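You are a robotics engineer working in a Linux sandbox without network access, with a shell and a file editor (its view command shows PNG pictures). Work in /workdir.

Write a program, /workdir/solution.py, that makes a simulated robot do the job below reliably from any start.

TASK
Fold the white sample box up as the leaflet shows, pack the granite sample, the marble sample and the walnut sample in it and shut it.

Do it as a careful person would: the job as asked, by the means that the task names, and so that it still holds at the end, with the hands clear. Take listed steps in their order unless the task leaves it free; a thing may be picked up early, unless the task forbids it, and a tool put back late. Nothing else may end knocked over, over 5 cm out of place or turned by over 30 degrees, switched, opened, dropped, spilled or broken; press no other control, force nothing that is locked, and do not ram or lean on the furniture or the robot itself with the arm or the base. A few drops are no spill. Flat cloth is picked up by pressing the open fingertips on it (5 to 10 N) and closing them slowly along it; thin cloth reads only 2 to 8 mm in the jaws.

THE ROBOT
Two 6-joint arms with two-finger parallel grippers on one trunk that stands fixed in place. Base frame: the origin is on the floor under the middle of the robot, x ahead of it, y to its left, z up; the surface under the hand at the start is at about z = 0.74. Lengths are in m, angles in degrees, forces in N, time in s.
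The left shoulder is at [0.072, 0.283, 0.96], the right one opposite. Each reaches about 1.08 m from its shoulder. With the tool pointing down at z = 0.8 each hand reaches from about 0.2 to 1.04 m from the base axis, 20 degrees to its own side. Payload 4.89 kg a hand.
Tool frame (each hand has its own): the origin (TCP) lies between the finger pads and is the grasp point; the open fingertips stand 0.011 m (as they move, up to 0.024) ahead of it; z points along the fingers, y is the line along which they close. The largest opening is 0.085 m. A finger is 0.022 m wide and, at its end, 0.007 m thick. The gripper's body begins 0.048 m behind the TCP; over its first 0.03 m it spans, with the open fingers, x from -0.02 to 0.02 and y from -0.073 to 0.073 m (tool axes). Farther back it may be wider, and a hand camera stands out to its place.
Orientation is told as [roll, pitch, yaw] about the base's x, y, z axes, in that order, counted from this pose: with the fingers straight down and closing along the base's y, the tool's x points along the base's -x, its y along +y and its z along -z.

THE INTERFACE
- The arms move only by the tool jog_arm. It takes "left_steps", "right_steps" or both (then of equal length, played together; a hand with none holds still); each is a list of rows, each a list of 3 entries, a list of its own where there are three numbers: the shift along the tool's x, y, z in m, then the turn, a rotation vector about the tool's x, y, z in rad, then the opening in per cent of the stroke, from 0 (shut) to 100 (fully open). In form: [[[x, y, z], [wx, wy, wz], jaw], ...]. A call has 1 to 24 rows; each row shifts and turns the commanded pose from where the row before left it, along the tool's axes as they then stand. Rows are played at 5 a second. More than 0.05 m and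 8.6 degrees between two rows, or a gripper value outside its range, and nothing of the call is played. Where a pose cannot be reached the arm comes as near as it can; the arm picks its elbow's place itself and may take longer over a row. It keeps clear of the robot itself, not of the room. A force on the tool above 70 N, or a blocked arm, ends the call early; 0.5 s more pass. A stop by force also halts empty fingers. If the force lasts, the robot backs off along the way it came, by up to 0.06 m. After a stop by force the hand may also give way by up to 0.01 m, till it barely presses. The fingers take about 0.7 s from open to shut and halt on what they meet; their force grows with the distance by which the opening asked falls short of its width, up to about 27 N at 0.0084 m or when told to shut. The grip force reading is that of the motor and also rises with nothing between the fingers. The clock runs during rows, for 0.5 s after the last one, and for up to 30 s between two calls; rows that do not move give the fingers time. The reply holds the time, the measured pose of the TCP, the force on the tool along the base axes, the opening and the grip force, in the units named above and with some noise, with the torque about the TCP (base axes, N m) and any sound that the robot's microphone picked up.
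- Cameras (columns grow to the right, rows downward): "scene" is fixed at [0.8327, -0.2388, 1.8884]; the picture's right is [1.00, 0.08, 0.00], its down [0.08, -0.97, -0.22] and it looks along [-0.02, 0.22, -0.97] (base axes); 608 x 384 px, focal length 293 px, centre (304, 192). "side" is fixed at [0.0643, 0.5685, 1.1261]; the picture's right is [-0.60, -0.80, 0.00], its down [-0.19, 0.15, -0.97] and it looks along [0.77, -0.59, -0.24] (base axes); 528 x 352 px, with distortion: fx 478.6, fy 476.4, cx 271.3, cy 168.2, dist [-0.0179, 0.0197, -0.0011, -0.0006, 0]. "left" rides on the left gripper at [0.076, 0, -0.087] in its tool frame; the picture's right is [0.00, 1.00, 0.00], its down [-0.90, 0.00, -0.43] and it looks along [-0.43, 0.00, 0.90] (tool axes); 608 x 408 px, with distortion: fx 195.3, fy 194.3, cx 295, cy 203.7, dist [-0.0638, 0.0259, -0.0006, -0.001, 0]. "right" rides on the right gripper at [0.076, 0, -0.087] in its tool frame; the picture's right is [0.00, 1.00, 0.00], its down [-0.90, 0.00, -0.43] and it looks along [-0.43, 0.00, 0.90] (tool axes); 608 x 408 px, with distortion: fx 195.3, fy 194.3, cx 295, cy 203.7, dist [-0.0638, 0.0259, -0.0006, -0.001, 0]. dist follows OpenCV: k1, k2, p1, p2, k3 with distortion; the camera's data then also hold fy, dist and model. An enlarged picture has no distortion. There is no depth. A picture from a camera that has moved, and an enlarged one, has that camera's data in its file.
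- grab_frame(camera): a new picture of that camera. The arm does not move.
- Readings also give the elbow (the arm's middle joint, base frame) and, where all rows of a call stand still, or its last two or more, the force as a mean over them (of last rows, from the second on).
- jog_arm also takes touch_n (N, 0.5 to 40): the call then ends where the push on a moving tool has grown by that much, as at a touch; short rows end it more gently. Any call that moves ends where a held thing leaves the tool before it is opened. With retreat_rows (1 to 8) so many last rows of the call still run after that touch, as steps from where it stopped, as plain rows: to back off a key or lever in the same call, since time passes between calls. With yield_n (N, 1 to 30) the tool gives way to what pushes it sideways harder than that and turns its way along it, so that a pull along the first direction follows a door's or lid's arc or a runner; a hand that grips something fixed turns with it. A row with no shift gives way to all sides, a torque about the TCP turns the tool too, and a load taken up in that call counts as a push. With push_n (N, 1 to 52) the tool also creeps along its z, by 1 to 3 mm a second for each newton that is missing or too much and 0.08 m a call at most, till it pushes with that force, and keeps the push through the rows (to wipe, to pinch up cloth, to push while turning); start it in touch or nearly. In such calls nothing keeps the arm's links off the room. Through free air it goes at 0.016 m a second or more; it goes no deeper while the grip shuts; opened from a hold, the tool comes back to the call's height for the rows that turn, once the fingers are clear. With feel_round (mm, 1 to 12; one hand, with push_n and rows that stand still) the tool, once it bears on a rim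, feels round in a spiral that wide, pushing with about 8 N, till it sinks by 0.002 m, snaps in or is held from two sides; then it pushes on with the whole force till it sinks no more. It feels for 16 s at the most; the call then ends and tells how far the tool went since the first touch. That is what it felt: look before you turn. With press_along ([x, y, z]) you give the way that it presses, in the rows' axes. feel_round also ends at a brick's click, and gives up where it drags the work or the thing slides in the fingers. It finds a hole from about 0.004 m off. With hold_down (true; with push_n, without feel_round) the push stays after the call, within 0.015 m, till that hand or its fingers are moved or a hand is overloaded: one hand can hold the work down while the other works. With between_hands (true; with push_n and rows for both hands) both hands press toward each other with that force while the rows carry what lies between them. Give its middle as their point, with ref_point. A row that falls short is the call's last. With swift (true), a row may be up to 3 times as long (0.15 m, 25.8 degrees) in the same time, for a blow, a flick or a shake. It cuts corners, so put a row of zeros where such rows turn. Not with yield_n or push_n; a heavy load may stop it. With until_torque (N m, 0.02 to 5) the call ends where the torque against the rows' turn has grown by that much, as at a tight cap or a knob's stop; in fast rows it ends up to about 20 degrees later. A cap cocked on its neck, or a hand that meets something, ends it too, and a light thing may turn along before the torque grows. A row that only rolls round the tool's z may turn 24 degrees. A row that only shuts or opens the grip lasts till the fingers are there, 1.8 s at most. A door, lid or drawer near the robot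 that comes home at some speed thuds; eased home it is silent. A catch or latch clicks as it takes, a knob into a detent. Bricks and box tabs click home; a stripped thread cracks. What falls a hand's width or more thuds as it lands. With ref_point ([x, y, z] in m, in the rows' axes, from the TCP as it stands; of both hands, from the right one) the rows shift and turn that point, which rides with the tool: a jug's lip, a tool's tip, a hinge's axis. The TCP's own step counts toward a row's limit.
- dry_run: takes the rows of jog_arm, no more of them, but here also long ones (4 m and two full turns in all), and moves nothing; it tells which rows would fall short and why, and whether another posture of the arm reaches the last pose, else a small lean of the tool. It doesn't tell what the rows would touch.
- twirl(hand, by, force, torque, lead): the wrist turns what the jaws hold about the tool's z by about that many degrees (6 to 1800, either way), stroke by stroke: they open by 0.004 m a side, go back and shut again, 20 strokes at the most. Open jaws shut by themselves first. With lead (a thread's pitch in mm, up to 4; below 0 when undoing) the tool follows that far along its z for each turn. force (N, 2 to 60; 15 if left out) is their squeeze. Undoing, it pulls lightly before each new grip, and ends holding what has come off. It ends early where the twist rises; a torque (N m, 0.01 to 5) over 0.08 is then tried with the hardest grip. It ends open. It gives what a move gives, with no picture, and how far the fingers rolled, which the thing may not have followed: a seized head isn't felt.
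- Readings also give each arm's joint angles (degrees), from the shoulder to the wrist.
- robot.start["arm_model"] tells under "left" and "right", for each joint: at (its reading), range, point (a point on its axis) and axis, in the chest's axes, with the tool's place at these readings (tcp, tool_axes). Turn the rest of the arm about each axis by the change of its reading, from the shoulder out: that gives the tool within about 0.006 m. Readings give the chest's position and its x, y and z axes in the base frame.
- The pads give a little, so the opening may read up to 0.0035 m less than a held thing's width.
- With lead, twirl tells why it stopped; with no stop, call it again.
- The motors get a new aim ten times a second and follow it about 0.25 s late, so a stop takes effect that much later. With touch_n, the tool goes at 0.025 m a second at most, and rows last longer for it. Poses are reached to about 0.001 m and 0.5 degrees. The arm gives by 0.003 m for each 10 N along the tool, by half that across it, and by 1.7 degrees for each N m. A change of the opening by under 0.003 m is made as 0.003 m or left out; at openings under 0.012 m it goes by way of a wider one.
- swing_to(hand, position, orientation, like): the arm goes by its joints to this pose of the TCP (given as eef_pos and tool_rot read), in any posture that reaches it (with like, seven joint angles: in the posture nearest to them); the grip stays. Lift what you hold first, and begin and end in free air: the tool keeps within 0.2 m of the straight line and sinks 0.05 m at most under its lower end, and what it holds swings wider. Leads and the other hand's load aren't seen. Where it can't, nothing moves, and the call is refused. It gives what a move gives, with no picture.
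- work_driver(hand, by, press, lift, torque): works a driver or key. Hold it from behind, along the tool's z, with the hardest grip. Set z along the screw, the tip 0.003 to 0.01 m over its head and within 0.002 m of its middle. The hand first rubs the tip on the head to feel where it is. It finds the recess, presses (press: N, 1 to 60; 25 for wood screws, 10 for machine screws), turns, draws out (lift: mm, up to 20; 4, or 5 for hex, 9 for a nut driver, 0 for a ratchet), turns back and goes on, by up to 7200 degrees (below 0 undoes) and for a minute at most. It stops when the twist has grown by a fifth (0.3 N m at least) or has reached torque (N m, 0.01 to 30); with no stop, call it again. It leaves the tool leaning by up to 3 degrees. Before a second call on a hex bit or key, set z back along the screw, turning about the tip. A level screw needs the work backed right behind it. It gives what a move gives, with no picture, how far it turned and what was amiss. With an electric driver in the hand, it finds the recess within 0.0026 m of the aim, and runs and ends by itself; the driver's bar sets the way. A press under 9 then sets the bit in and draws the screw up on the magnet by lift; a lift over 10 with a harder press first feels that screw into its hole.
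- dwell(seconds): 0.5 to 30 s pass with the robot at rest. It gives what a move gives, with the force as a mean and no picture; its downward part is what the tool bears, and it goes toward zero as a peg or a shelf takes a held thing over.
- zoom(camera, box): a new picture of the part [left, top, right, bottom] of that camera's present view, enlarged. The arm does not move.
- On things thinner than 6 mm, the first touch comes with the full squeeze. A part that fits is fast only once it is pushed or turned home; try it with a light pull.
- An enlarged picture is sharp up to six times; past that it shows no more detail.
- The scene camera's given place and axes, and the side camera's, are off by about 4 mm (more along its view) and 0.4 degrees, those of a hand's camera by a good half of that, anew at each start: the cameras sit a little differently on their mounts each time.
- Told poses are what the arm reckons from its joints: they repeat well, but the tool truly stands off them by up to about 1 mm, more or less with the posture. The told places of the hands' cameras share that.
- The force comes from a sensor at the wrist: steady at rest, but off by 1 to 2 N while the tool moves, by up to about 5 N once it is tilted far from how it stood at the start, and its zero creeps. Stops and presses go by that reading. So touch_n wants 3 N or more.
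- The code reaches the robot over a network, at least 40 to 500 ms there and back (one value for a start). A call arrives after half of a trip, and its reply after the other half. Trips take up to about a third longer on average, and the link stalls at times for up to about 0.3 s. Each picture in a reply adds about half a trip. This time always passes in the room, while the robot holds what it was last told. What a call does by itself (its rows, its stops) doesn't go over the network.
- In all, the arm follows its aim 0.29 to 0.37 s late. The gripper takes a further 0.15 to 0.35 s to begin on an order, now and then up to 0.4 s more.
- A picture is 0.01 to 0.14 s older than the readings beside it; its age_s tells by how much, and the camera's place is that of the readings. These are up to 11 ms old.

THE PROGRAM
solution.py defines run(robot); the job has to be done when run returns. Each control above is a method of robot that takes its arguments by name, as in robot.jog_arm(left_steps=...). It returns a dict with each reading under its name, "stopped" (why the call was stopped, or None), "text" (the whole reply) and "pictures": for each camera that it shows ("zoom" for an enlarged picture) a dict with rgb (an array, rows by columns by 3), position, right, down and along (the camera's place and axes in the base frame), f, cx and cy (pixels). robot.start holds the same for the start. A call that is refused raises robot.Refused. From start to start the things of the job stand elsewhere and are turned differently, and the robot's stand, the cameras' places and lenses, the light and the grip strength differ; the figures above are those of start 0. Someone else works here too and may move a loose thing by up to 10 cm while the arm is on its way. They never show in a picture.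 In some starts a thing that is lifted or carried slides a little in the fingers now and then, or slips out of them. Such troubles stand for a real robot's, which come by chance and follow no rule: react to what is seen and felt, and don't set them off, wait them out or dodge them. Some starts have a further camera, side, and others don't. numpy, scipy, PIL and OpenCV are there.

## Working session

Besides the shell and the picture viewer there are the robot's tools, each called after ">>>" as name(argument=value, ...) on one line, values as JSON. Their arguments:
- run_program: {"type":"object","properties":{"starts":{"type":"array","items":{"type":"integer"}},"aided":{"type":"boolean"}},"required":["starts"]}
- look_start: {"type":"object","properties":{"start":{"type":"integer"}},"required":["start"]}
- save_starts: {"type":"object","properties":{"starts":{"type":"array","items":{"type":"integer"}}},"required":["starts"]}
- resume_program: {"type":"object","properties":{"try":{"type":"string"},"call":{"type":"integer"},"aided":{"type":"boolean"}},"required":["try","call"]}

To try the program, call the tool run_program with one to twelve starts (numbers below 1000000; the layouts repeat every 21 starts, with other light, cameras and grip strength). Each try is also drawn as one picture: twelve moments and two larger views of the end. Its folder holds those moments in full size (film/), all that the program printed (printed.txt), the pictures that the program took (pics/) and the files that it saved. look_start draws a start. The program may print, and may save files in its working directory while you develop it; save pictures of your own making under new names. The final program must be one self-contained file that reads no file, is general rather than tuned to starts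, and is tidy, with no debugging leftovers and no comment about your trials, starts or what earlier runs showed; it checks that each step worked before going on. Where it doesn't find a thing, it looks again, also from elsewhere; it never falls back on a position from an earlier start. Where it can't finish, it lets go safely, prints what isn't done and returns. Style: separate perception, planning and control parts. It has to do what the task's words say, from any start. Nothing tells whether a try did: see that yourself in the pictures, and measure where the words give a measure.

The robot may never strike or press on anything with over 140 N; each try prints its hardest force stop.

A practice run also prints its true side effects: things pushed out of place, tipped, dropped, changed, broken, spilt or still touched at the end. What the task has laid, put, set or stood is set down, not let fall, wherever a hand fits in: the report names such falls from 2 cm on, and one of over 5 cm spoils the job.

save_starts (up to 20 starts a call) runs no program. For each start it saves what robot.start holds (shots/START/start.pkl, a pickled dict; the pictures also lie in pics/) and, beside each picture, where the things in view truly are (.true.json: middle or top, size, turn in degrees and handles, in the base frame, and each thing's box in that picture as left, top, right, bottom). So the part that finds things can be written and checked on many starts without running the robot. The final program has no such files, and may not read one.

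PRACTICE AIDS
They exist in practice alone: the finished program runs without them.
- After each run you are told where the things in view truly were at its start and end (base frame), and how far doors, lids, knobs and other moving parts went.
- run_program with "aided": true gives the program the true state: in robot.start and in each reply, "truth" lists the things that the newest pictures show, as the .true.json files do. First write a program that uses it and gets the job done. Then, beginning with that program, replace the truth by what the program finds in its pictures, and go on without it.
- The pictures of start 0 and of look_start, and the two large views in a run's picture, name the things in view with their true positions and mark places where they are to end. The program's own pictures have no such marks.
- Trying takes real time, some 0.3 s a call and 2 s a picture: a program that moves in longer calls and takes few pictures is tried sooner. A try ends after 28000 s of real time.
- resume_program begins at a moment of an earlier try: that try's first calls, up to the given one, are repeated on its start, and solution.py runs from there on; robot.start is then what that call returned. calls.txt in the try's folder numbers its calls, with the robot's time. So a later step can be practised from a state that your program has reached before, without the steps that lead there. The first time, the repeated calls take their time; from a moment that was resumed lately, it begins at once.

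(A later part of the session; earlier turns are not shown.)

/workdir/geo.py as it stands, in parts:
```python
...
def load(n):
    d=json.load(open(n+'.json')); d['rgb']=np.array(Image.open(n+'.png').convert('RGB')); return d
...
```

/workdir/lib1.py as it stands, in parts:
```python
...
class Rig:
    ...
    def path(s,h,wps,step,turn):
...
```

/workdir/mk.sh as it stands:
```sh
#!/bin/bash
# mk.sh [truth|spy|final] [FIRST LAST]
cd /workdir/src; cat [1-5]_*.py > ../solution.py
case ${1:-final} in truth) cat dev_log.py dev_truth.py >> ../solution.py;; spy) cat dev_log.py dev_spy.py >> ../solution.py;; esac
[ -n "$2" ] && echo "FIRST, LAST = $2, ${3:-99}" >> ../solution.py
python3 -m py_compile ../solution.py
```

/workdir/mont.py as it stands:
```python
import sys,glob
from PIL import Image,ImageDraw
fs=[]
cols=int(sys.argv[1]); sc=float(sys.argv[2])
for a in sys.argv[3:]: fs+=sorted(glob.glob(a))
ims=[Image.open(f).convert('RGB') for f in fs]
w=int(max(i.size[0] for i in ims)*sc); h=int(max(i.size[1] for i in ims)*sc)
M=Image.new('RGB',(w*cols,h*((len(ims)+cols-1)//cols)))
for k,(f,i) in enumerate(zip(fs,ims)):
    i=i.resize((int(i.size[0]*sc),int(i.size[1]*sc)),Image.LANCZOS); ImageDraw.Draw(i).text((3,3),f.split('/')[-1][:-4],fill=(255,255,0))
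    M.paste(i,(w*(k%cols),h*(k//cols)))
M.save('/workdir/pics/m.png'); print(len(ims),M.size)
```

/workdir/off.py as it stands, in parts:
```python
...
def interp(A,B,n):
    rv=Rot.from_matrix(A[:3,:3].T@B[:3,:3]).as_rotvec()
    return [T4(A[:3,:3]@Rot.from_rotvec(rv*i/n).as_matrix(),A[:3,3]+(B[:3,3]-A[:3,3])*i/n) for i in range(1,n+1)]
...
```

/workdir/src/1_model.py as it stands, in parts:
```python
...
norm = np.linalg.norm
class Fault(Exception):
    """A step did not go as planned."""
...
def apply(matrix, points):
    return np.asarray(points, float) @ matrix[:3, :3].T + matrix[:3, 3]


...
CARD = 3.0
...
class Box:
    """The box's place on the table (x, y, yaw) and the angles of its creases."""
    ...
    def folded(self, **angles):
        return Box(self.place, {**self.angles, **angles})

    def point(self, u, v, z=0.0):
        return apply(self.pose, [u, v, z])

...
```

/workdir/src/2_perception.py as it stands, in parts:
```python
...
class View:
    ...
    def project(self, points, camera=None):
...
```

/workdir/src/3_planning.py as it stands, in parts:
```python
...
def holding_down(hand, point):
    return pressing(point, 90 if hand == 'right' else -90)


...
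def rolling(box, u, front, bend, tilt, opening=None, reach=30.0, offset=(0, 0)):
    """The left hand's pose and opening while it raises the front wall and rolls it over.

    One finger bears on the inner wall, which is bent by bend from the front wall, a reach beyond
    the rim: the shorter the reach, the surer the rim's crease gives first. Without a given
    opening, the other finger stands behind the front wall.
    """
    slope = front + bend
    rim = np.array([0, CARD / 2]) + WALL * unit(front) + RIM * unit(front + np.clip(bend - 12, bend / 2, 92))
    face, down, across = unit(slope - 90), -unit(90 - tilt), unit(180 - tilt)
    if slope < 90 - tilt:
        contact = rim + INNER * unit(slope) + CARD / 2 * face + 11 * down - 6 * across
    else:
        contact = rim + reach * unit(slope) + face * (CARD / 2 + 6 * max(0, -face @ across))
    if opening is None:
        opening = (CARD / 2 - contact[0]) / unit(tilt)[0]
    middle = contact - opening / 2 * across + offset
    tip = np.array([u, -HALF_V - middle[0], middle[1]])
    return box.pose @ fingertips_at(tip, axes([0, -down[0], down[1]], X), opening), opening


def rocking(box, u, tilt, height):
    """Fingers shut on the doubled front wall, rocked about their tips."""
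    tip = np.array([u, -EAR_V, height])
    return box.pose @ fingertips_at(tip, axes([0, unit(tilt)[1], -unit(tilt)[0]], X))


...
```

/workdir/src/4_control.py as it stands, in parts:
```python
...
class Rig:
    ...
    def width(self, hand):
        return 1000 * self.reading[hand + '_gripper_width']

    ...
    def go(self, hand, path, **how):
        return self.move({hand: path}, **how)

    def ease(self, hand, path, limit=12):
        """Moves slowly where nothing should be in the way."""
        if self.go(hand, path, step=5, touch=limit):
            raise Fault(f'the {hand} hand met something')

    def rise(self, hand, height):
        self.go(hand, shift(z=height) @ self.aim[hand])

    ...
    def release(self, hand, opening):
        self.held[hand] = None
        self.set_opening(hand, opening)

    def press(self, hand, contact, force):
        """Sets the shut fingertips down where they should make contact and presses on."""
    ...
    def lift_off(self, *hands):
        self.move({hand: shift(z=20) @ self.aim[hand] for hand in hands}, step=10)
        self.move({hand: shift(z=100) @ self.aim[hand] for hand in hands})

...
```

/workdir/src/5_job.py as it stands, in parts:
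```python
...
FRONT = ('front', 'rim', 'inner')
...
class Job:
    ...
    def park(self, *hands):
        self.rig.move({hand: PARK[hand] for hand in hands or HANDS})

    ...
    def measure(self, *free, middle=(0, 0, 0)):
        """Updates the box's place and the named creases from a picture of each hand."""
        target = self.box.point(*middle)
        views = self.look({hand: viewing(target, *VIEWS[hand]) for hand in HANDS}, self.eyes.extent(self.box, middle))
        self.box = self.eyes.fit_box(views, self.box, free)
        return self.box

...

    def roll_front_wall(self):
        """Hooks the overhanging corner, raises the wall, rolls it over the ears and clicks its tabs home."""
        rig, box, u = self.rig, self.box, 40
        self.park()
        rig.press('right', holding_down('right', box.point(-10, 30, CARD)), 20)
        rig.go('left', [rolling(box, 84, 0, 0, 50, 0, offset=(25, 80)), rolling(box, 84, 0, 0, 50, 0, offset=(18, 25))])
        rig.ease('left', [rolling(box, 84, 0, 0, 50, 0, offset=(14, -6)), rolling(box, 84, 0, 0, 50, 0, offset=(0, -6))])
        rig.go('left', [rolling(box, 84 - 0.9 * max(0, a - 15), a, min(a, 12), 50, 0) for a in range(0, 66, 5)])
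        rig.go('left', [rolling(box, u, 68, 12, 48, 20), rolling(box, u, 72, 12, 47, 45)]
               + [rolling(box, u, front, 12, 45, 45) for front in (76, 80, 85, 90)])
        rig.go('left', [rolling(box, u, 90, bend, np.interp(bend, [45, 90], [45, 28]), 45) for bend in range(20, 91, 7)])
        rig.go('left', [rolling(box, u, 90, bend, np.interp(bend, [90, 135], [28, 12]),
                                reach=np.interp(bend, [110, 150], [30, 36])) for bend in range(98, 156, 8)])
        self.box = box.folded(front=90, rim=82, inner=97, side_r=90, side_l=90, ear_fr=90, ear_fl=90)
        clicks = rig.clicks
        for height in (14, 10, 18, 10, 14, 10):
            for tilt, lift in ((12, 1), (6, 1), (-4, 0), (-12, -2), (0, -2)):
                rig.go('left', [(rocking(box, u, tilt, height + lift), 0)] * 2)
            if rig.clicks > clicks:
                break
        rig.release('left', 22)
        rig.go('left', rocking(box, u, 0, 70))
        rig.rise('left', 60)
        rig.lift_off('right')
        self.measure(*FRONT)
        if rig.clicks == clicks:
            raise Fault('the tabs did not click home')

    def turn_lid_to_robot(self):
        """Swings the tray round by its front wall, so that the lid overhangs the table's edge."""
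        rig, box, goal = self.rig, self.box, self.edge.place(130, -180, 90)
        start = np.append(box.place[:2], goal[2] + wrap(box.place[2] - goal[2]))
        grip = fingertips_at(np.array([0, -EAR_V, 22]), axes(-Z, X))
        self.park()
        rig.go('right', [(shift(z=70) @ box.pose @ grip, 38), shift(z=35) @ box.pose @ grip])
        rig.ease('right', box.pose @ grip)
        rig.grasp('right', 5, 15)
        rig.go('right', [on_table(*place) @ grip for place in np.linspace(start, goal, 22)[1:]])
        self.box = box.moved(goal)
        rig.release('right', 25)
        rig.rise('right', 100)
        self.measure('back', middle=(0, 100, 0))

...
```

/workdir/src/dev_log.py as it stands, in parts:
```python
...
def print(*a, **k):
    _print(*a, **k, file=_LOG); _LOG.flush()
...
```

```bash
cd /workdir; python3 - <<'E'
s=open('src/5_job.py').read()
a=s.index("    def roll_front_wall"); b=s.index("    def turn_lid_to_robot")
s=s[:a]+'''    def roll_front_wall(self):
        """Hooks the overhanging corner, raises the wall, rolls it over the ears and clicks its tabs home."""
        rig, box, u = self.rig, self.box, 40
        self.park()
        rig.press('right', holding_down('right', box.point(-10, 30, CARD)), 20)
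        rig.go('left', [rolling(box, 84, 0, 0, 50, 0, offset=(25, 80)), rolling(box, 84, 0, 0, 50, 0, offset=(18, 25))])
        rig.ease('left', [rolling(box, 84, 0, 0, 50, 0, offset=(14, -6)), rolling(box, 84, 0, 0, 50, 0, offset=(0, -6))])
        rig.go('left', [rolling(box, 84 - 0.9 * max(0, a - 15), a, min(a, 12), 50, 0) for a in range(0, 66, 5)])
        rig.go('left', [rolling(box, u, 68, 12, 48, 20), rolling(box, u, 72, 12, 47, 45)]
               + [rolling(box, u, front, 12, 45, 45, 34) for front in (76, 80, 85, 90)])
        rig.go('left', [rolling_over(box, u, bend) for bend in range(22, 156, 7)])
        self.box = box.folded(front=90, rim=82, inner=97, side_r=90, side_l=90, ear_fr=90, ear_fl=90)
        locked = self.lock_tabs(u)
        rig.release('left', 22)
        rig.go('left', rocking(box, u, 0, 70))
        rig.rise('left', 60)
        rig.lift_off('right')
        self.measure(*FRONT)
        if not locked:
            raise Fault('the tabs did not click home')

    def lock_tabs(self, u):
        """Rocks the shut fingers on the doubled wall: that walks the tabs over the floor, then into their slots."""
        rig, clicks = self.rig, self.rig.clicks
        strokes = ((8, 13), (0, 12))
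        for attempt in range(16):
            for tilt, height in strokes:
                rig.go('left', [(rocking(self.box, u, tilt, height), 0)] * 2)
            if rig.clicks > clicks:
                return True
            lift = 3 * (attempt // 4)
            doubled = rig.width('left') < 3 * CARD + 2
            strokes = ((10, 15 + lift), (-12 - lift, 8), (0, 9)) if doubled else ((-14, 10), (2, 14 + lift))
        return False

'''+s[b:]
open('src/5_job.py','w').write(s)
s=open('src/3_planning.py').read()
s=s.replace('''def rocking(''','''def rolling_over(box, u, bend):
    """The finger slides toward the rim at first, which keeps the front wall from pushing the ears in."""
    front = np.interp(bend, [12, 50, 100, 120], [90, 87, 87, 90])
    tilt = np.interp(bend, [45, 100, 135], [45, 26, 12])
    reach = np.interp(bend, [40, 95, 112, 150], [34, 22, 22, 36])
    return rolling(box, u, front, bend, tilt, 45 if bend < 50 else None, reach)


def rocking(''')
s=s.replace('''    One finger bears on the inner wall, which is bent by bend from the front wall, a reach beyond
    the rim: the shorter the reach, the surer the rim's crease gives first. Without a given
    opening, the other finger stands behind the front wall.''','''    One finger bears on the inner wall, which is bent by bend from the front wall, a reach beyond
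    the rim. Without a given opening, the other finger stands behind the front wall.''')
open('src/3_planning.py','w').write(s)
E
./mk.sh truth; python3 fake.py all 2 | tail -3
python3 - <<'E'
import pickle,glob
for f in sorted(glob.glob('/workdir/runs/*/data.pkl')):
    out=[]
    with open(f,'rb') as fh:
        while 1:
            try: d=pickle.load(fh)
            except EOFError: break
            out.append(d['kind'][:3]+str(len(d['pics'])))
    print(f,' '.join(out))
E
```

```text
  route 23 clear 43 49
  slide walnut [985.  42. 220.] [-120.   49.    0.]
  t 789 calls 216 pics 35
/workdir/runs/028_start18/data.pkl sur2 box2 box2 box2 box2 box2 box2 box2 box2 box2 box2
/workdir/runs/028_start7/data.pkl sur2 box2 box2
/workdir/runs/032_start10/data.pkl sur2 box2 box2 box2 box2 box2 box2 box2 box2 box2 box2 box2
/workdir/runs/032_start13/data.pkl sur2 box2 box2 box2 box2
/workdir/runs/032_start2/data.pkl sur2 box2 box2 box2
/workdir/runs/032_start7/data.pkl sur2 box2 box2 box2 box2
/workdir/runs/035_start13/data.pkl sur2 box2 box2 box2 box2 box2 box2 box2 box2 box2 box2 box2 box2 sam1 sam1 sam1 sam1 sam1 sam1 sam1 box2 box2
/workdir/runs/035_start2/data.pkl sur2 box2 box2 box2 box2 box2
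/workdir/runs/035_start7/data.pkl sur2 box2 box2 box2 box2 box2 box2 box2 box2 box2 box2 box2 sam1 sam1 sam1 sam1 sam1 sam1 sam1 box2 box2
```

```bash
cd /workdir; cat > ds.py <<'E'
import pickle, glob, cv2, numpy as np
def load(f):
    out=[]
    with open(f if f.endswith('pkl') else f'/workdir/runs/{f}/data.pkl','rb') as fh:
        while 1:
            try: d=pickle.load(fh)
            except EOFError: break
            for p in d['pics']: p['rgb']=cv2.imdecode(p['png'],1)
            out.append(d)
    return out
def sheet(ims, cols, sc=1.0, name='m'):
    ims=[cv2.resize(i,None,fx=sc,fy=sc,interpolation=cv2.INTER_AREA if sc<1 else cv2.INTER_CUBIC) for i in ims]
    h=max(i.shape[0] for i in ims); w=max(i.shape[1] for i in ims)
    M=np.zeros((h*((len(ims)+cols-1)//cols),w*cols,3),np.uint8)
    for k,i in enumerate(ims):
        if i.ndim==2: i=np.dstack([i]*3)
        M[h*(k//cols):h*(k//cols)+i.shape[0],w*(k%cols):w*(k%cols)+i.shape[1]]=i
    cv2.imwrite(f'/workdir/pics/{name}.png',M[...,::-1]); print(M.shape)
E
python3 - <<'E'
import sys; sys.path.insert(0,'/workdir')
from ds import *
D=load('035_start13')
sheet([p['rgb'] for i in (0,1,4,6,8,9) for p in D[i]['pics']][:12],3,0.9)
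E
```

```text
(1468, 1641, 3)
```

View /workdir/pics/m.png

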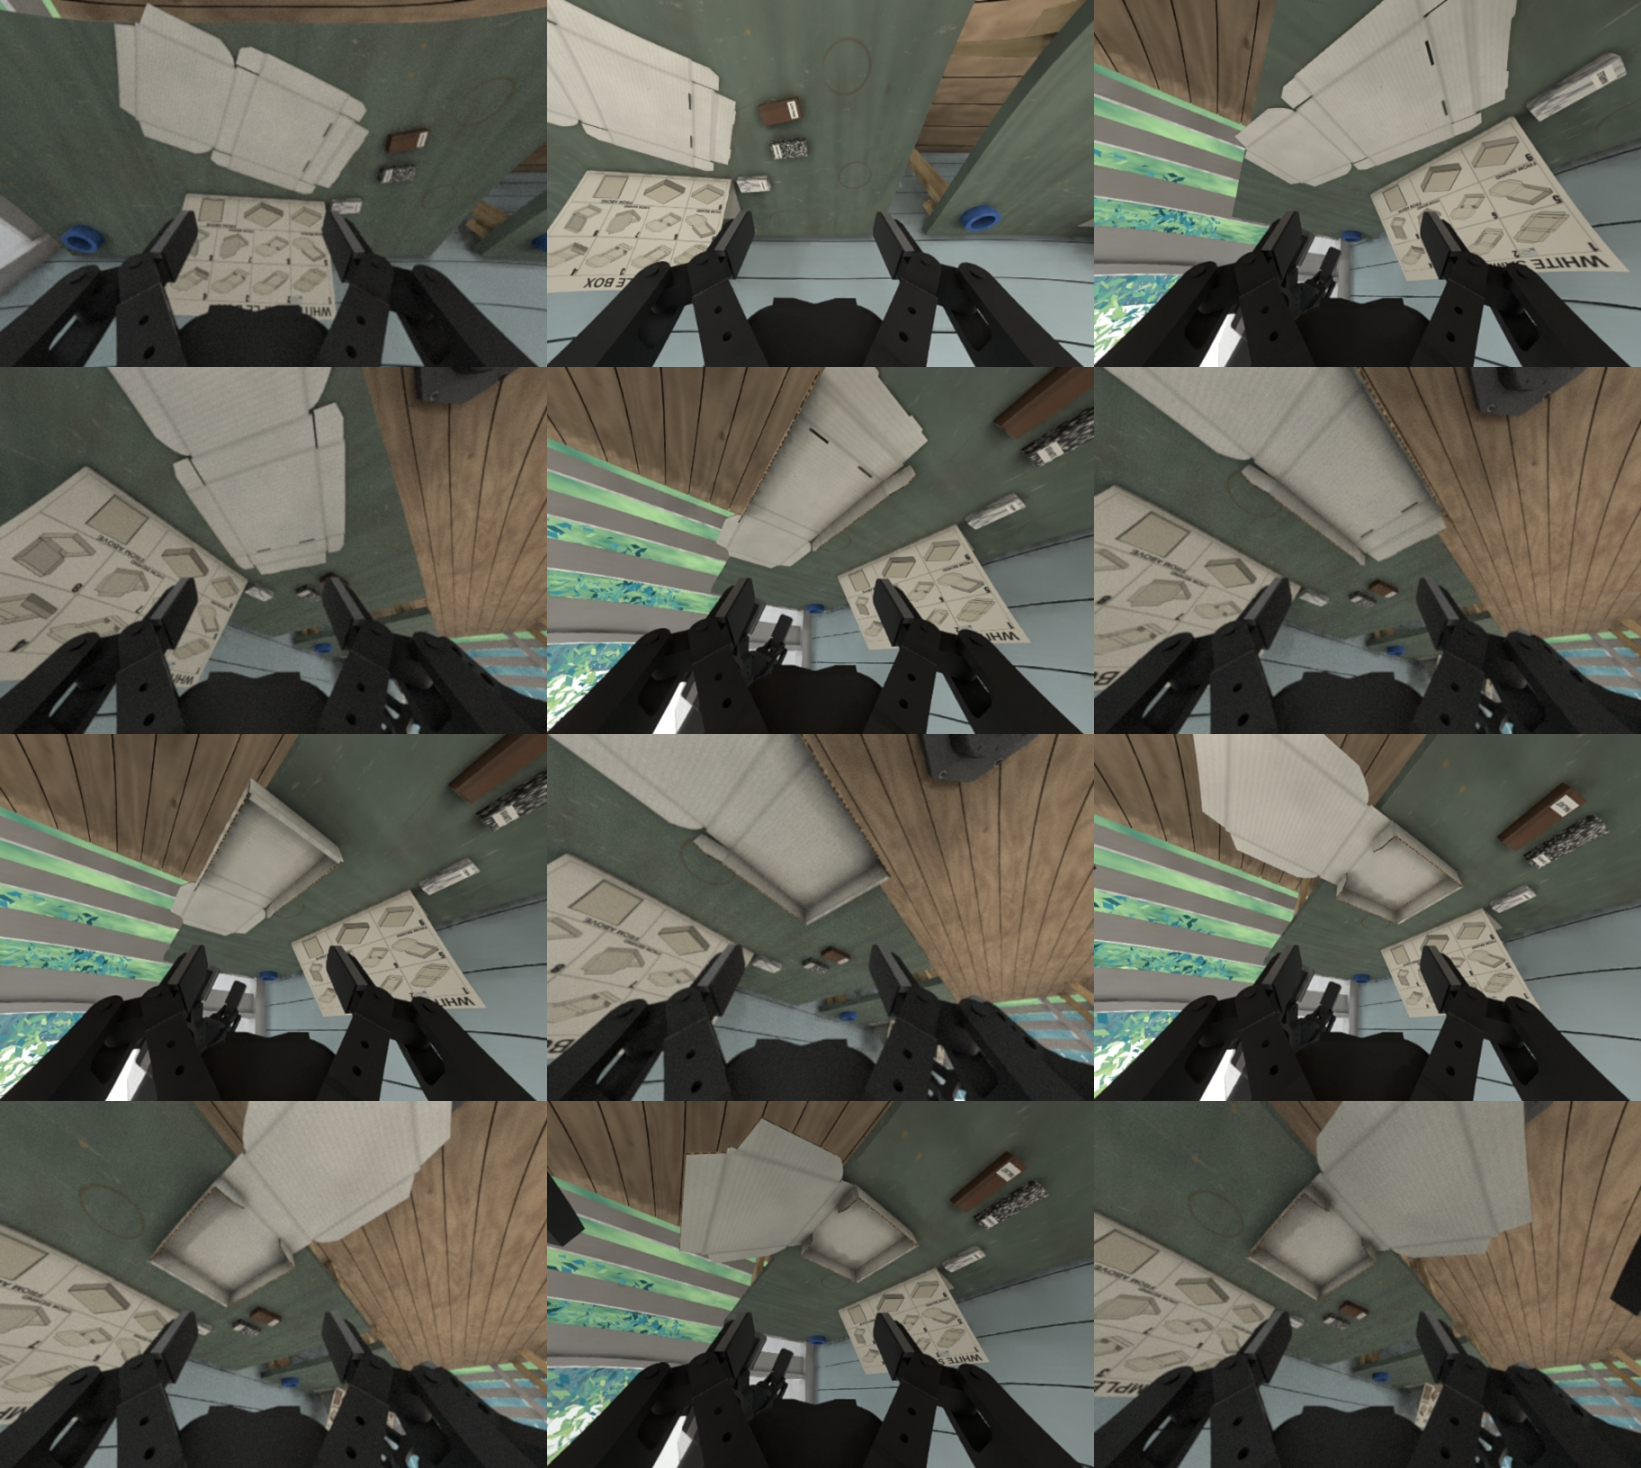

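```bash
cd /workdir; ls runs/*/pics/*zoom*.png | head -30; python3 - <<'E'
import sys,pickle,json,glob; sys.path.insert(0,'/workdir')
from ds import *
exec(open('/workdir/src/1_model.py').read()); exec(open('/workdir/src/2_perception.py').read())
for s in range(20):
    st=pickle.load(open(f'/workdir/shots/{s}/start.pkl','rb'))
    T=json.load(open(f'/workdir/shots/{s}/pics/000_scene.true.json')); T=T if isinstance(T,list) else T['things']
    b=[t for t in T if t['name']=='white sample box'][0]; B=Box([b['centre'][0]*1000,b['centre'][1]*1000,b['yaw']])
    out=f"{s:2d} {B.place} "
    for h in ('right','left'):
        v=View(st['pictures'][h],h)
        def col(P):
            q=v.project(np.array(P)); ok=(q[:,0]>0)&(q[:,0]<607)&(q[:,1]>0)&(q[:,1]<225)
            q=q[ok].astype(int); return np.median(v.rgb[q[:,1],q[:,0]],0).astype(int) if len(q)>5 else None
        g=np.mgrid[0:1:15j,0:1:15j].reshape(2,-1).T
        out+=f" | {h[0]} card {col([B.point(-80+160*a,-180+500*c,3) for a,c in g])} tab {col([[620+300*a,100+300*c,740] if h=='left' else [605+40*a,-100+200*c,740] for a,c in g])} wood {col([[400+150*a,-400+800*c,740] for a,c in g])}"
    print(out)
E
```

```text
runs/002_start10/pics/003_zoom.png
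runs/002_start10/pics/005_zoom.png
runs/002_start10/pics/007_zoom.png
runs/002_start10/pics/008_zoom.png
runs/002_start10/pics/009_zoom.png
runs/002_start10/pics/010_zoom.png
runs/002_start10/pics/011_zoom.png
runs/002_start10/pics/012_zoom.png
runs/002_start10/pics/013_zoom.png
runs/002_start10/pics/014_zoom.png
runs/002_start10/pics/015_zoom.png
runs/003_start10/pics/017_zoom.png
runs/003_start10/pics/028_zoom.png
runs/003_start10/pics/033_zoom.png
runs/003_start10/pics/038_zoom.png
runs/003_start10/pics/042_zoom.png
runs/004_start10/pics/009_zoom.png
runs/004_start10/pics/041_zoom.png
runs/004_start10/pics/050_zoom.png
runs/004_start10/pics/058_zoom.png
runs/004_start10/pics/063_zoom.png
runs/006_start10/pics/005_zoom.png
runs/006_start10/pics/008_zoom.png
runs/006_start10/pics/010_zoom.png
runs/007_start10/pics/058_zoom.png
runs/008_start9/pics/042_zoom.png
runs/008_start9/pics/057_zoom.png
runs/008_start9/pics/064_zoom.png
runs/009_start9/pics/023_zoom.png
runs/009_start9/pics/039_zoom.png
 0 [ 812. -178.  178.]  | r card [183 179 171] tab [88 96 86] wood [109  93  76] | l card None tab [ 94 104  95] wood [118 102  84]
 1 [ 808. -186. -175.]  | r card [185 174 163] tab [88 90 78] wood [119  98  78] | l card [173 171 165] tab [80 88 80] wood [105  91  75]
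 2 [ 814. -198. -171.]  | r card [219 219 215] tab [105 116 108] wood [147 128 109] | l card [252 253 251] tab [103 118 110] wood [153 133 113]
 3 [ 792. -175. -172.]  | r card [223 217 202] tab [106 114  98] wood [139 118  93] | l card [213 208 187] tab [88 96 81] wood [129 107  82]
 4 [ 807. -224.  150.]  | r card [212 211 203] tab [126 110  85] wood [139 122  98] | l card [209 207 196] tab [ 95 104  92] wood [132 113  92]
 5 [ 813. -177. -179.]  | r card [178 188 193] tab [109 100  87] wood [109 100  89] | l card [148 161 166] tab [63 76 74] wood [90 84 76]
 6 [785.  -9. 156.]  | r card [173 171 172] tab [85 94 90] wood [118 101  88] | l card [191 184 182] tab [88 96 90] wood [112  94  78]
 7 [ 767. -224.  147.]  | r card [159 171 175] tab [68 82 79] wood [103  97  85] | l card [182 198 206] tab [78 96 94] wood [113 107  96]
 8 [ 805. -282. -154.]  | r card None tab [102 109  93] wood [156 129 100] | l card [217 237 228] tab [ 91 111 101] wood [138 131 107]
 9 [ 778. -201.  178.]  | r card [194 192 181] tab [ 92 100  87] wood [124 105  84] | l card [230 219 204] tab [106 112  97] wood [153 126 100]
10 [ 832. -105. -179.]  | r card None tab [80 97 92] wood [109 101  88] | l card [156 160 156] tab [68 79 72] wood [95 84 69]
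11 [ 751. -164. -159.]  | r card [188 196 184] tab [102 112 101] wood [129 115  93] | l card [208 213 199] tab [ 91 106  92] wood [126 112  89]
12 [ 742. -220. -173.]  | r card [182 190 193] tab [ 86 100  95] wood [114 104  91] | l card [178 189 194] tab [75 92 89] wood [109 102  89]
13 [ 813. -255.  158.]  | r card [163 159 148] tab [79 84 72] wood [104  87  69] | l card [177 172 160] tab [80 87 75] wood [106  90  71]
14 [ 770. -273.  167.]  | r card [146 135 124] tab [69 70 59] wood [91 72 56] | l card [166 153 137] tab [75 75 63] wood [98 78 59]
15 [ 798. -149.  175.]  | r card [188 193 183] tab [87 98 87] wood [114 101  81] | l card [178 176 162] tab [71 80 68] wood [107  92  72]
16 [ 768. -225. -156.]  | r card [178 200 205] tab [ 89 111 107] wood [114 114 100] | l card [186 195 191] tab [83 98 91] wood [109 100  84]
17 [ 758. -235.  169.]  | r card [171 176 170] tab [83 95 85] wood [122 109  89] | l card [170 171 165] tab [79 89 80] wood [112  99  81]
18 [ 760. -226. -155.]  | r card [211 211 212] tab [101 110 104] wood [131 113  98] | l card [201 203 204] tab [85 96 91] wood [119 105  89]
19 [ 796. -124. -171.]  | r card [147 150 150] tab [95 82 66] wood [98 87 75] | l card [157 158 162] tab [75 83 82] wood [96 85 74]
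```

```bash
cd /workdir; python3 mont.py 4 0.65 'runs/002_start10/pics/*zoom.png'; cat runs/002_start10/pics/003_zoom.json; grep -o '"name": "white sample box"[^}]*' shots/10/pics/000_scene.true.json
```

```text
11 (1580, 798)
{"position": [0.742, -0.2512, 1.0367], "right": [-0.0042, 1.0, 0.0009], "down": [0.5705, 0.0017, 0.8213], "along": [0.8213, 0.0039, -0.5705], "f": 380.7, "cx": 292.8, "cy": 314.2, "age_s": 0.023}"name": "white sample box", "centre": [0.832, -0.105, 0.741], "size": [0.193, 0.203, 0.003], "yaw": -179.0, "tilt": 0, "foot_top_z": [0.74, 0.743], "box": [246, 138, 326, 212]
```

View /workdir/pics/m.png

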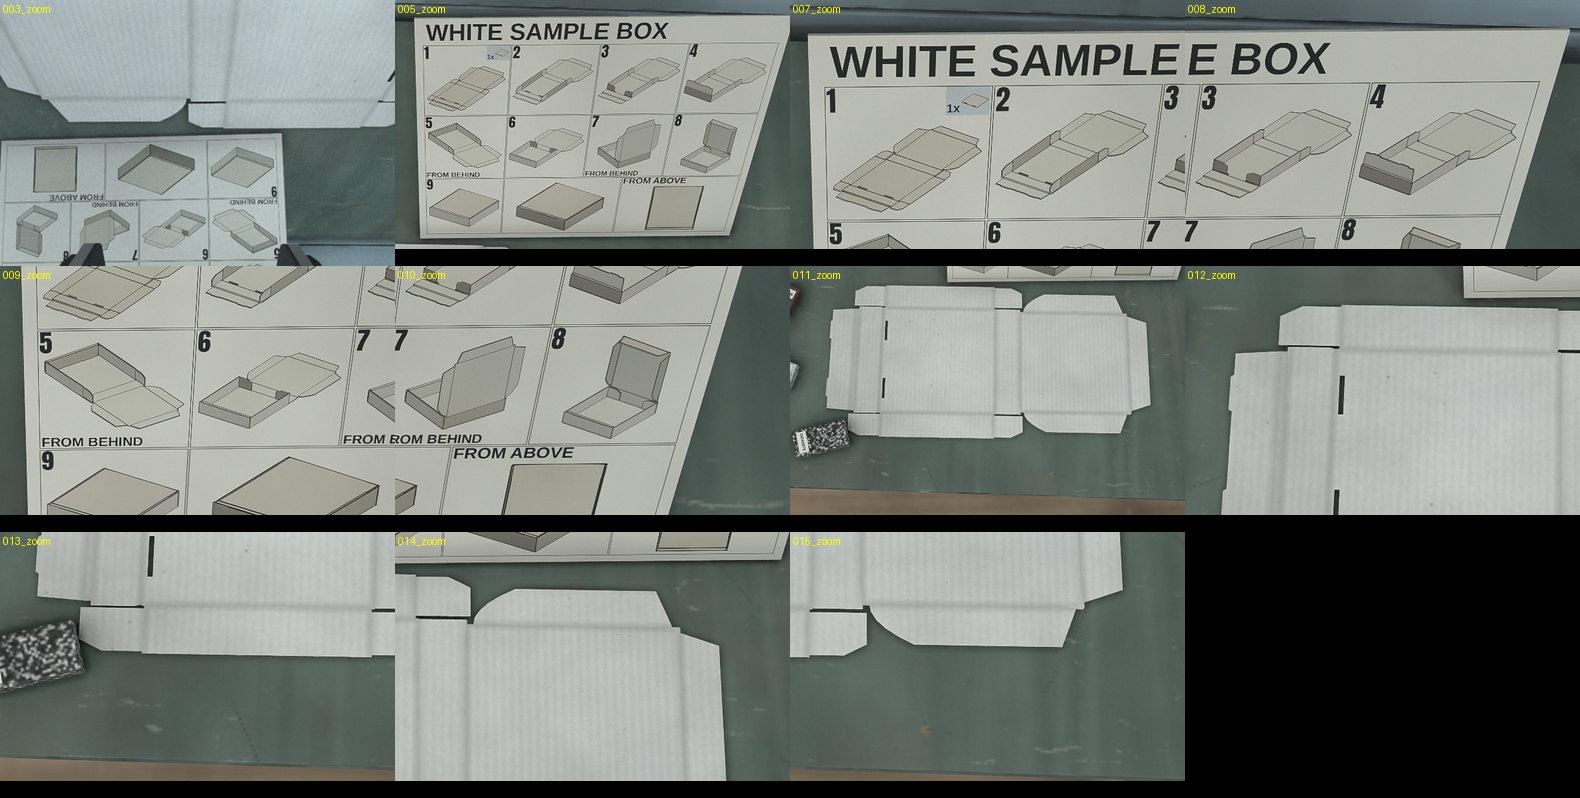

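```bash
cd /workdir; python3 - <<'E'
import sys,pickle,json,glob; sys.path.insert(0,'/workdir')
from ds import *
exec(open('/workdir/src/1_model.py').read()); exec(open('/workdir/src/2_perception.py').read())
V=[]
for n in (12,13,14,15):
    p=json.load(open(f'runs/002_start10/pics/0{n}_zoom.json')); p['rgb']=cv2.imread(f'runs/002_start10/pics/0{n}_zoom.png')[...,::-1].copy(); V.append(View(p,'s'))
def rect(B,S=3):
    u,v=np.mgrid[-150:150:1/S,-205:385:1/S]; P=apply(B.pose,np.stack([u,v,0*u+3],-1)); acc=0;w=0
    for a in V:
        q=a.project(P).astype(np.float32)-0.5; m=((q[...,0]>1)&(q[...,0]<606)&(q[...,1]>1)&(q[...,1]<382))[...,None]*1.
        acc=acc+cv2.remap(a.rgb,q[...,0],q[...,1],cv2.INTER_CUBIC)*m; w=w+m
    return (acc/np.maximum(w,1)).astype(np.uint8)
from scipy.optimize import minimize
def cost(x):
    g=cv2.GaussianBlur((np.clip((rect(Box([x[0],-105,x[1]]),1)[...,0]-110)/60.,0,1)*(rect(Box([x[0],-105,x[1]]),1)[...,0]>110)).astype(np.float32),(0,0),1.5)[1:]
    return ((g-g[::-1])[6:-6,70:]**2).sum()
r=minimize(cost,[832,181],method='Nelder-Mead',options=dict(initial_simplex=[[832,181],[838,181],[832,182]],xatol=.02)); print(r.x)
im=rect(Box([r.x[0],-105,r.x[1]]),6)
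g=im[...,0].astype(float)
prof=g[6*100:6*200].mean(0); v=np.arange(len(prof))/6-205
from scipy.signal import find_peaks
print('creases',v[find_peaks(-ndimage.gaussian_filter1d(prof,6),prominence=3)[0]])
np.save('pics/rect.npy',im); print(r.x)
for uu in (0,50,80,88,105,112,120,130,136):
    for s in (1,-1):
        row=g[int((150+s*uu)*6)]; c=np.nonzero(np.diff((row>140)*1))[0]; print('u',s*uu,(c/6-205).round(1))
for vv in (-190,-170,-155,-148,-140,-130,-120,-105,-95,0,95,105,120,130,140,146,150,155,160,170,180,190,200,250,300,310,320,330,336,342,355,368):
    col=g[:,int((205+vv)*6)]; c=np.nonzero(np.diff((col>140)*1))[0]; print('v',vv,(c/6-150).round(1))
cv2.imwrite('pics/m.png',cv2.resize(im,None,fx=.45,fy=.45,interpolation=cv2.INTER_AREA)[...,::-1])
E
```

```text
[834.64624965 180.50654669]
creases [-200.5        -182.5        -174.5        -147.33333333 -129.33333333
 -105.          -97.83333333  -80.66666667  -42.          -18.83333333
   -4.            4.           19.5          42.33333333   73.16666667
   99.5         113.5         143.          152.5         160.33333333
  168.          175.83333333  183.5         191.16666667  198.66666667
  206.33333333  214.16666667  221.83333333  229.5         237.16666667
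  244.83333333  252.5         260.          267.83333333  275.5
  283.16666667  290.83333333  298.66666667  306.33333333  313.83333333
  321.5         335.66666667  353.16666667  373.33333333]
[834.64624965 180.50654669]
u 0 [-195.7  370.8]
u 0 [-195.7  370.8]
u 50 [-198.5 -100.2  -95.3  371. ]
u -50 [-198.8 -100.3  -95.3  371. ]
u 80 [-195.5  358.5]
u -80 [-195.7  358.3]
u 88 [-195.5  336.8]
u -88 [-195.7  336.3]
u 105 [-156.8  146.8  154.5  324.8]
u -105 [-157.2  146.7  154.3  324.8]
u 112 [-156.8  146.7  161.5  322.2]
u -112 [-157.3  146.7  161.3  322. ]
u 120 [-146.3 -145.7 -145.2  146.7  173.3  319. ]
u -120 [-157.3  146.5  173.3  318.8]
u 130 [-202.5 -198.2 -195.  -175.  -171.8 -166.3 -164.2 -160.7 -160.2 -142.2
  142.7]
u -130 [-153.5  142.5]
u 136 [-203.7 -202.5 -183.  -181.3 -172.2 -170.5 -161.8 -159.3 -140.5  130.8]
u -136 [-141.3  130.5]
v -190 [-91.7  91.5 124.3 125.2]
v -170 [-93.   92.8 117.  118.7 124.8 126.3 133.3 134.8 140.7 142.8 149. ]
v -155 [-129.3 -100.   -93.8   93.8  100.2  112.3]
v -148 [-132.8 -100.3  -98.3   93.8   94.    98.2  100.2  117.5]
v -140 [-136.8 -100.3  -98.5   98.2  100.2  136.3]
v -130 [-138.3 -100.3  -98.5   98.2  100.3  138. ]
v -120 [-138.2 -100.2  -98.3   98.3  100.2  138. ]
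v -105 [-138.2 -100.3  -97.    96.8  100.3  138.2]
v -95 [-140.2  140. ]
v 0 [-140.2  139.8]
v 95 [-139.8  139.8]
v 105 [-138.  -100.2  -96.8   96.8  100.2  138. ]
v 120 [-138.2 -100.2  -96.8   96.7  100.   137.8]
v 130 [-136.5 -100.2  -97.    96.8  100.   136.3]
v 140 [-131.5 -100.2  -97.    96.8  100.2  131.3]
v 146 [-128.5 -100.2  -92.5   93.2  100.2  128.3]
v 150 [-96.3  96. ]
v 155 [-105.8  105.7]
v 160 [-110.7  110.5]
v 170 [-118.   117.8]
v 180 [-123.5  123.3]
v 190 [-127.5  127.3]
v 200 [-127.7  127.2]
v 250 [-127.3  127.5]
v 300 [-127.5  127.2]
v 310 [-127.5  127.2]
v 320 [-117.2  117. ]
v 330 [-92.7  93.2]
v 336 [-92.5  93. ]
v 342 [-85.7  85.7]
v 355 [-81.3  81.2]
v 368 [-76.8  76.5]
```

View /workdir/pics/m.png

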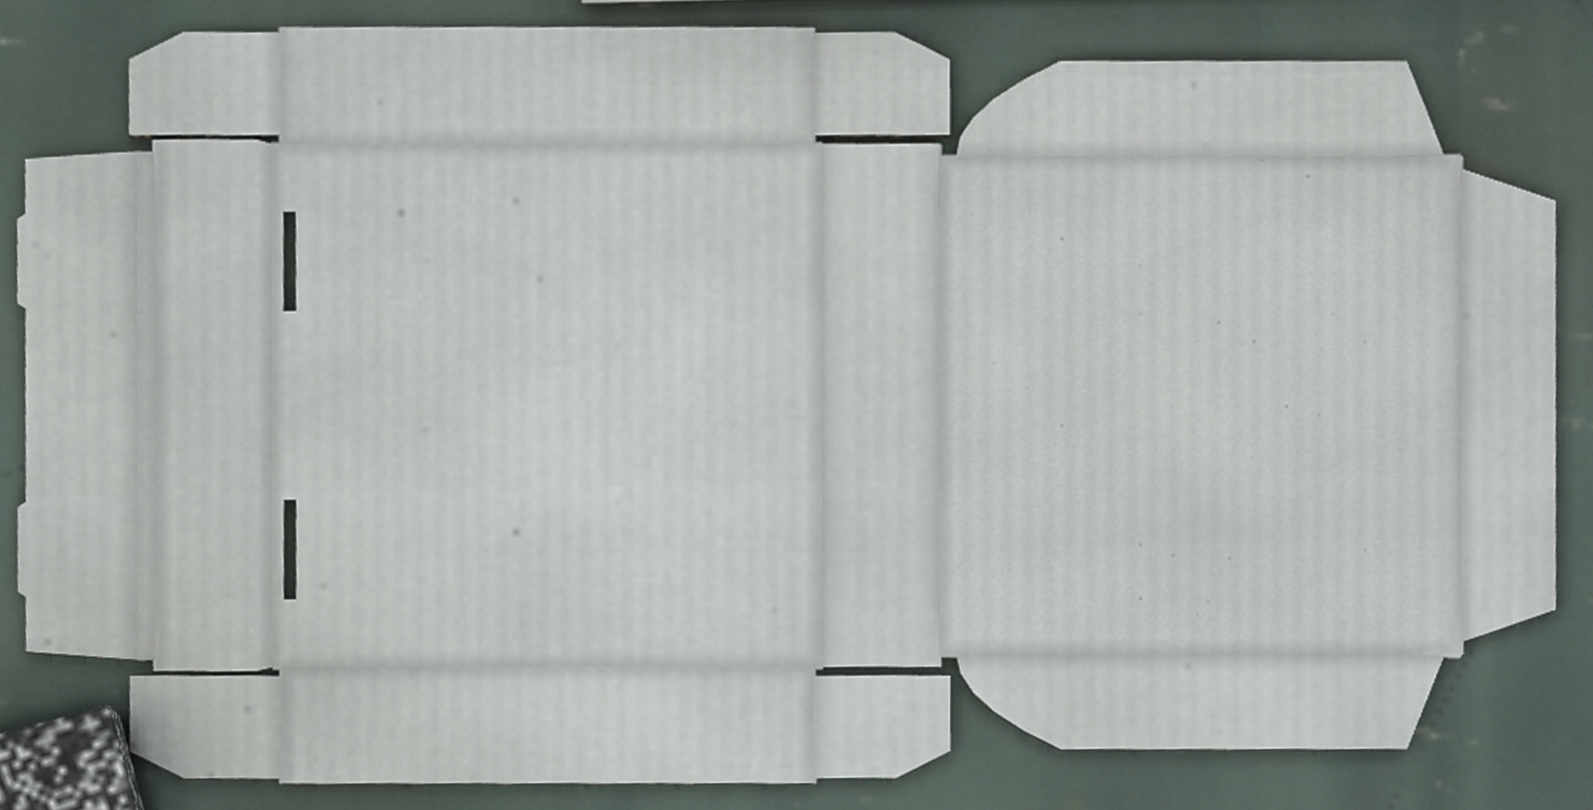

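```bash
cd /workdir; python3 - <<'E'
import sys,pickle,json,glob; sys.path.insert(0,'/workdir')
from ds import *
exec(open('/workdir/src/1_model.py').read()); exec(open('/workdir/src/2_perception.py').read())
D=load('035_start7'); B=Box(*D[0]['box']); ref={}
g=np.mgrid[0:1:15j,0:1:15j].reshape(2,-1).T
for p in D[1]['pics']:
    v=View(p,p['hand']); q=v.project(np.array([B.point(-80+160*a,-100+400*c,3) for a,c in g])); ok=(q[:,0]>0)&(q[:,0]<607)&(q[:,1]>0)&(q[:,1]<225); q=q[ok].astype(int); ref[p['hand']]=np.median(v.rgb[q[:,1],q[:,0]],0)
print(ref, [ (i,d['kind'],d.get('free')) for i,d in enumerate(D)])
ims=[]
for i,k in ((4,0),(6,1),(9,0),(10,1),(-1,0),(-1,1)):
    p=D[i]['pics'][k]; n=p['rgb']/ref[p['hand']]; m=n.mean(2); dev=cv2.GaussianBlur(n-m[...,None],(0,0),1); W=m-3*norm(dev,axis=2)
    sl=np.s_[:230,120:500]
    ims+=[np.clip(n*200,0,255).astype(np.uint8)[sl], np.clip(W*230,0,255).astype(np.uint8)[sl]]
sheet(ims,4,1.15)
E
```

```text
{'left': array([152., 166., 172.]), 'right': array([161., 174., 178.])} [(0, 'survey', None), (1, 'box', ('side_r', 'side_l')), (2, 'box', ('side_r', 'side_l')), (3, 'box', ('side_r', 'side_l', 'ear_fr', 'ear_fl', 'ear_br', 'ear_bl')), (4, 'box', ('ear_fr', 'ear_fl')), (5, 'box', ('front', 'rim', 'inner')), (6, 'box', ('ear_br', 'ear_bl')), (7, 'box', ('back',)), (8, 'box', ('back', 'lid', 'wing_l', 'wing_r', 'flap')), (9, 'box', ('back', 'lid', 'wing_l', 'wing_r', 'flap')), (10, 'box', ('back', 'lid', 'wing_l', 'wing_r', 'flap')), (11, 'box', ('back', 'lid', 'wing_l', 'wing_r', 'flap')), (12, 'samples', None), (13, 'sample', None), (14, 'samples', None), (15, 'samples', None), (16, 'sample', None), (17, 'samples', None), (18, 'sample', None), (19, 'box', ('back', 'lid', 'wing_l', 'wing_r', 'flap')), (20, 'box', ('back', 'lid'))]
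(792, 1748, 3)
```

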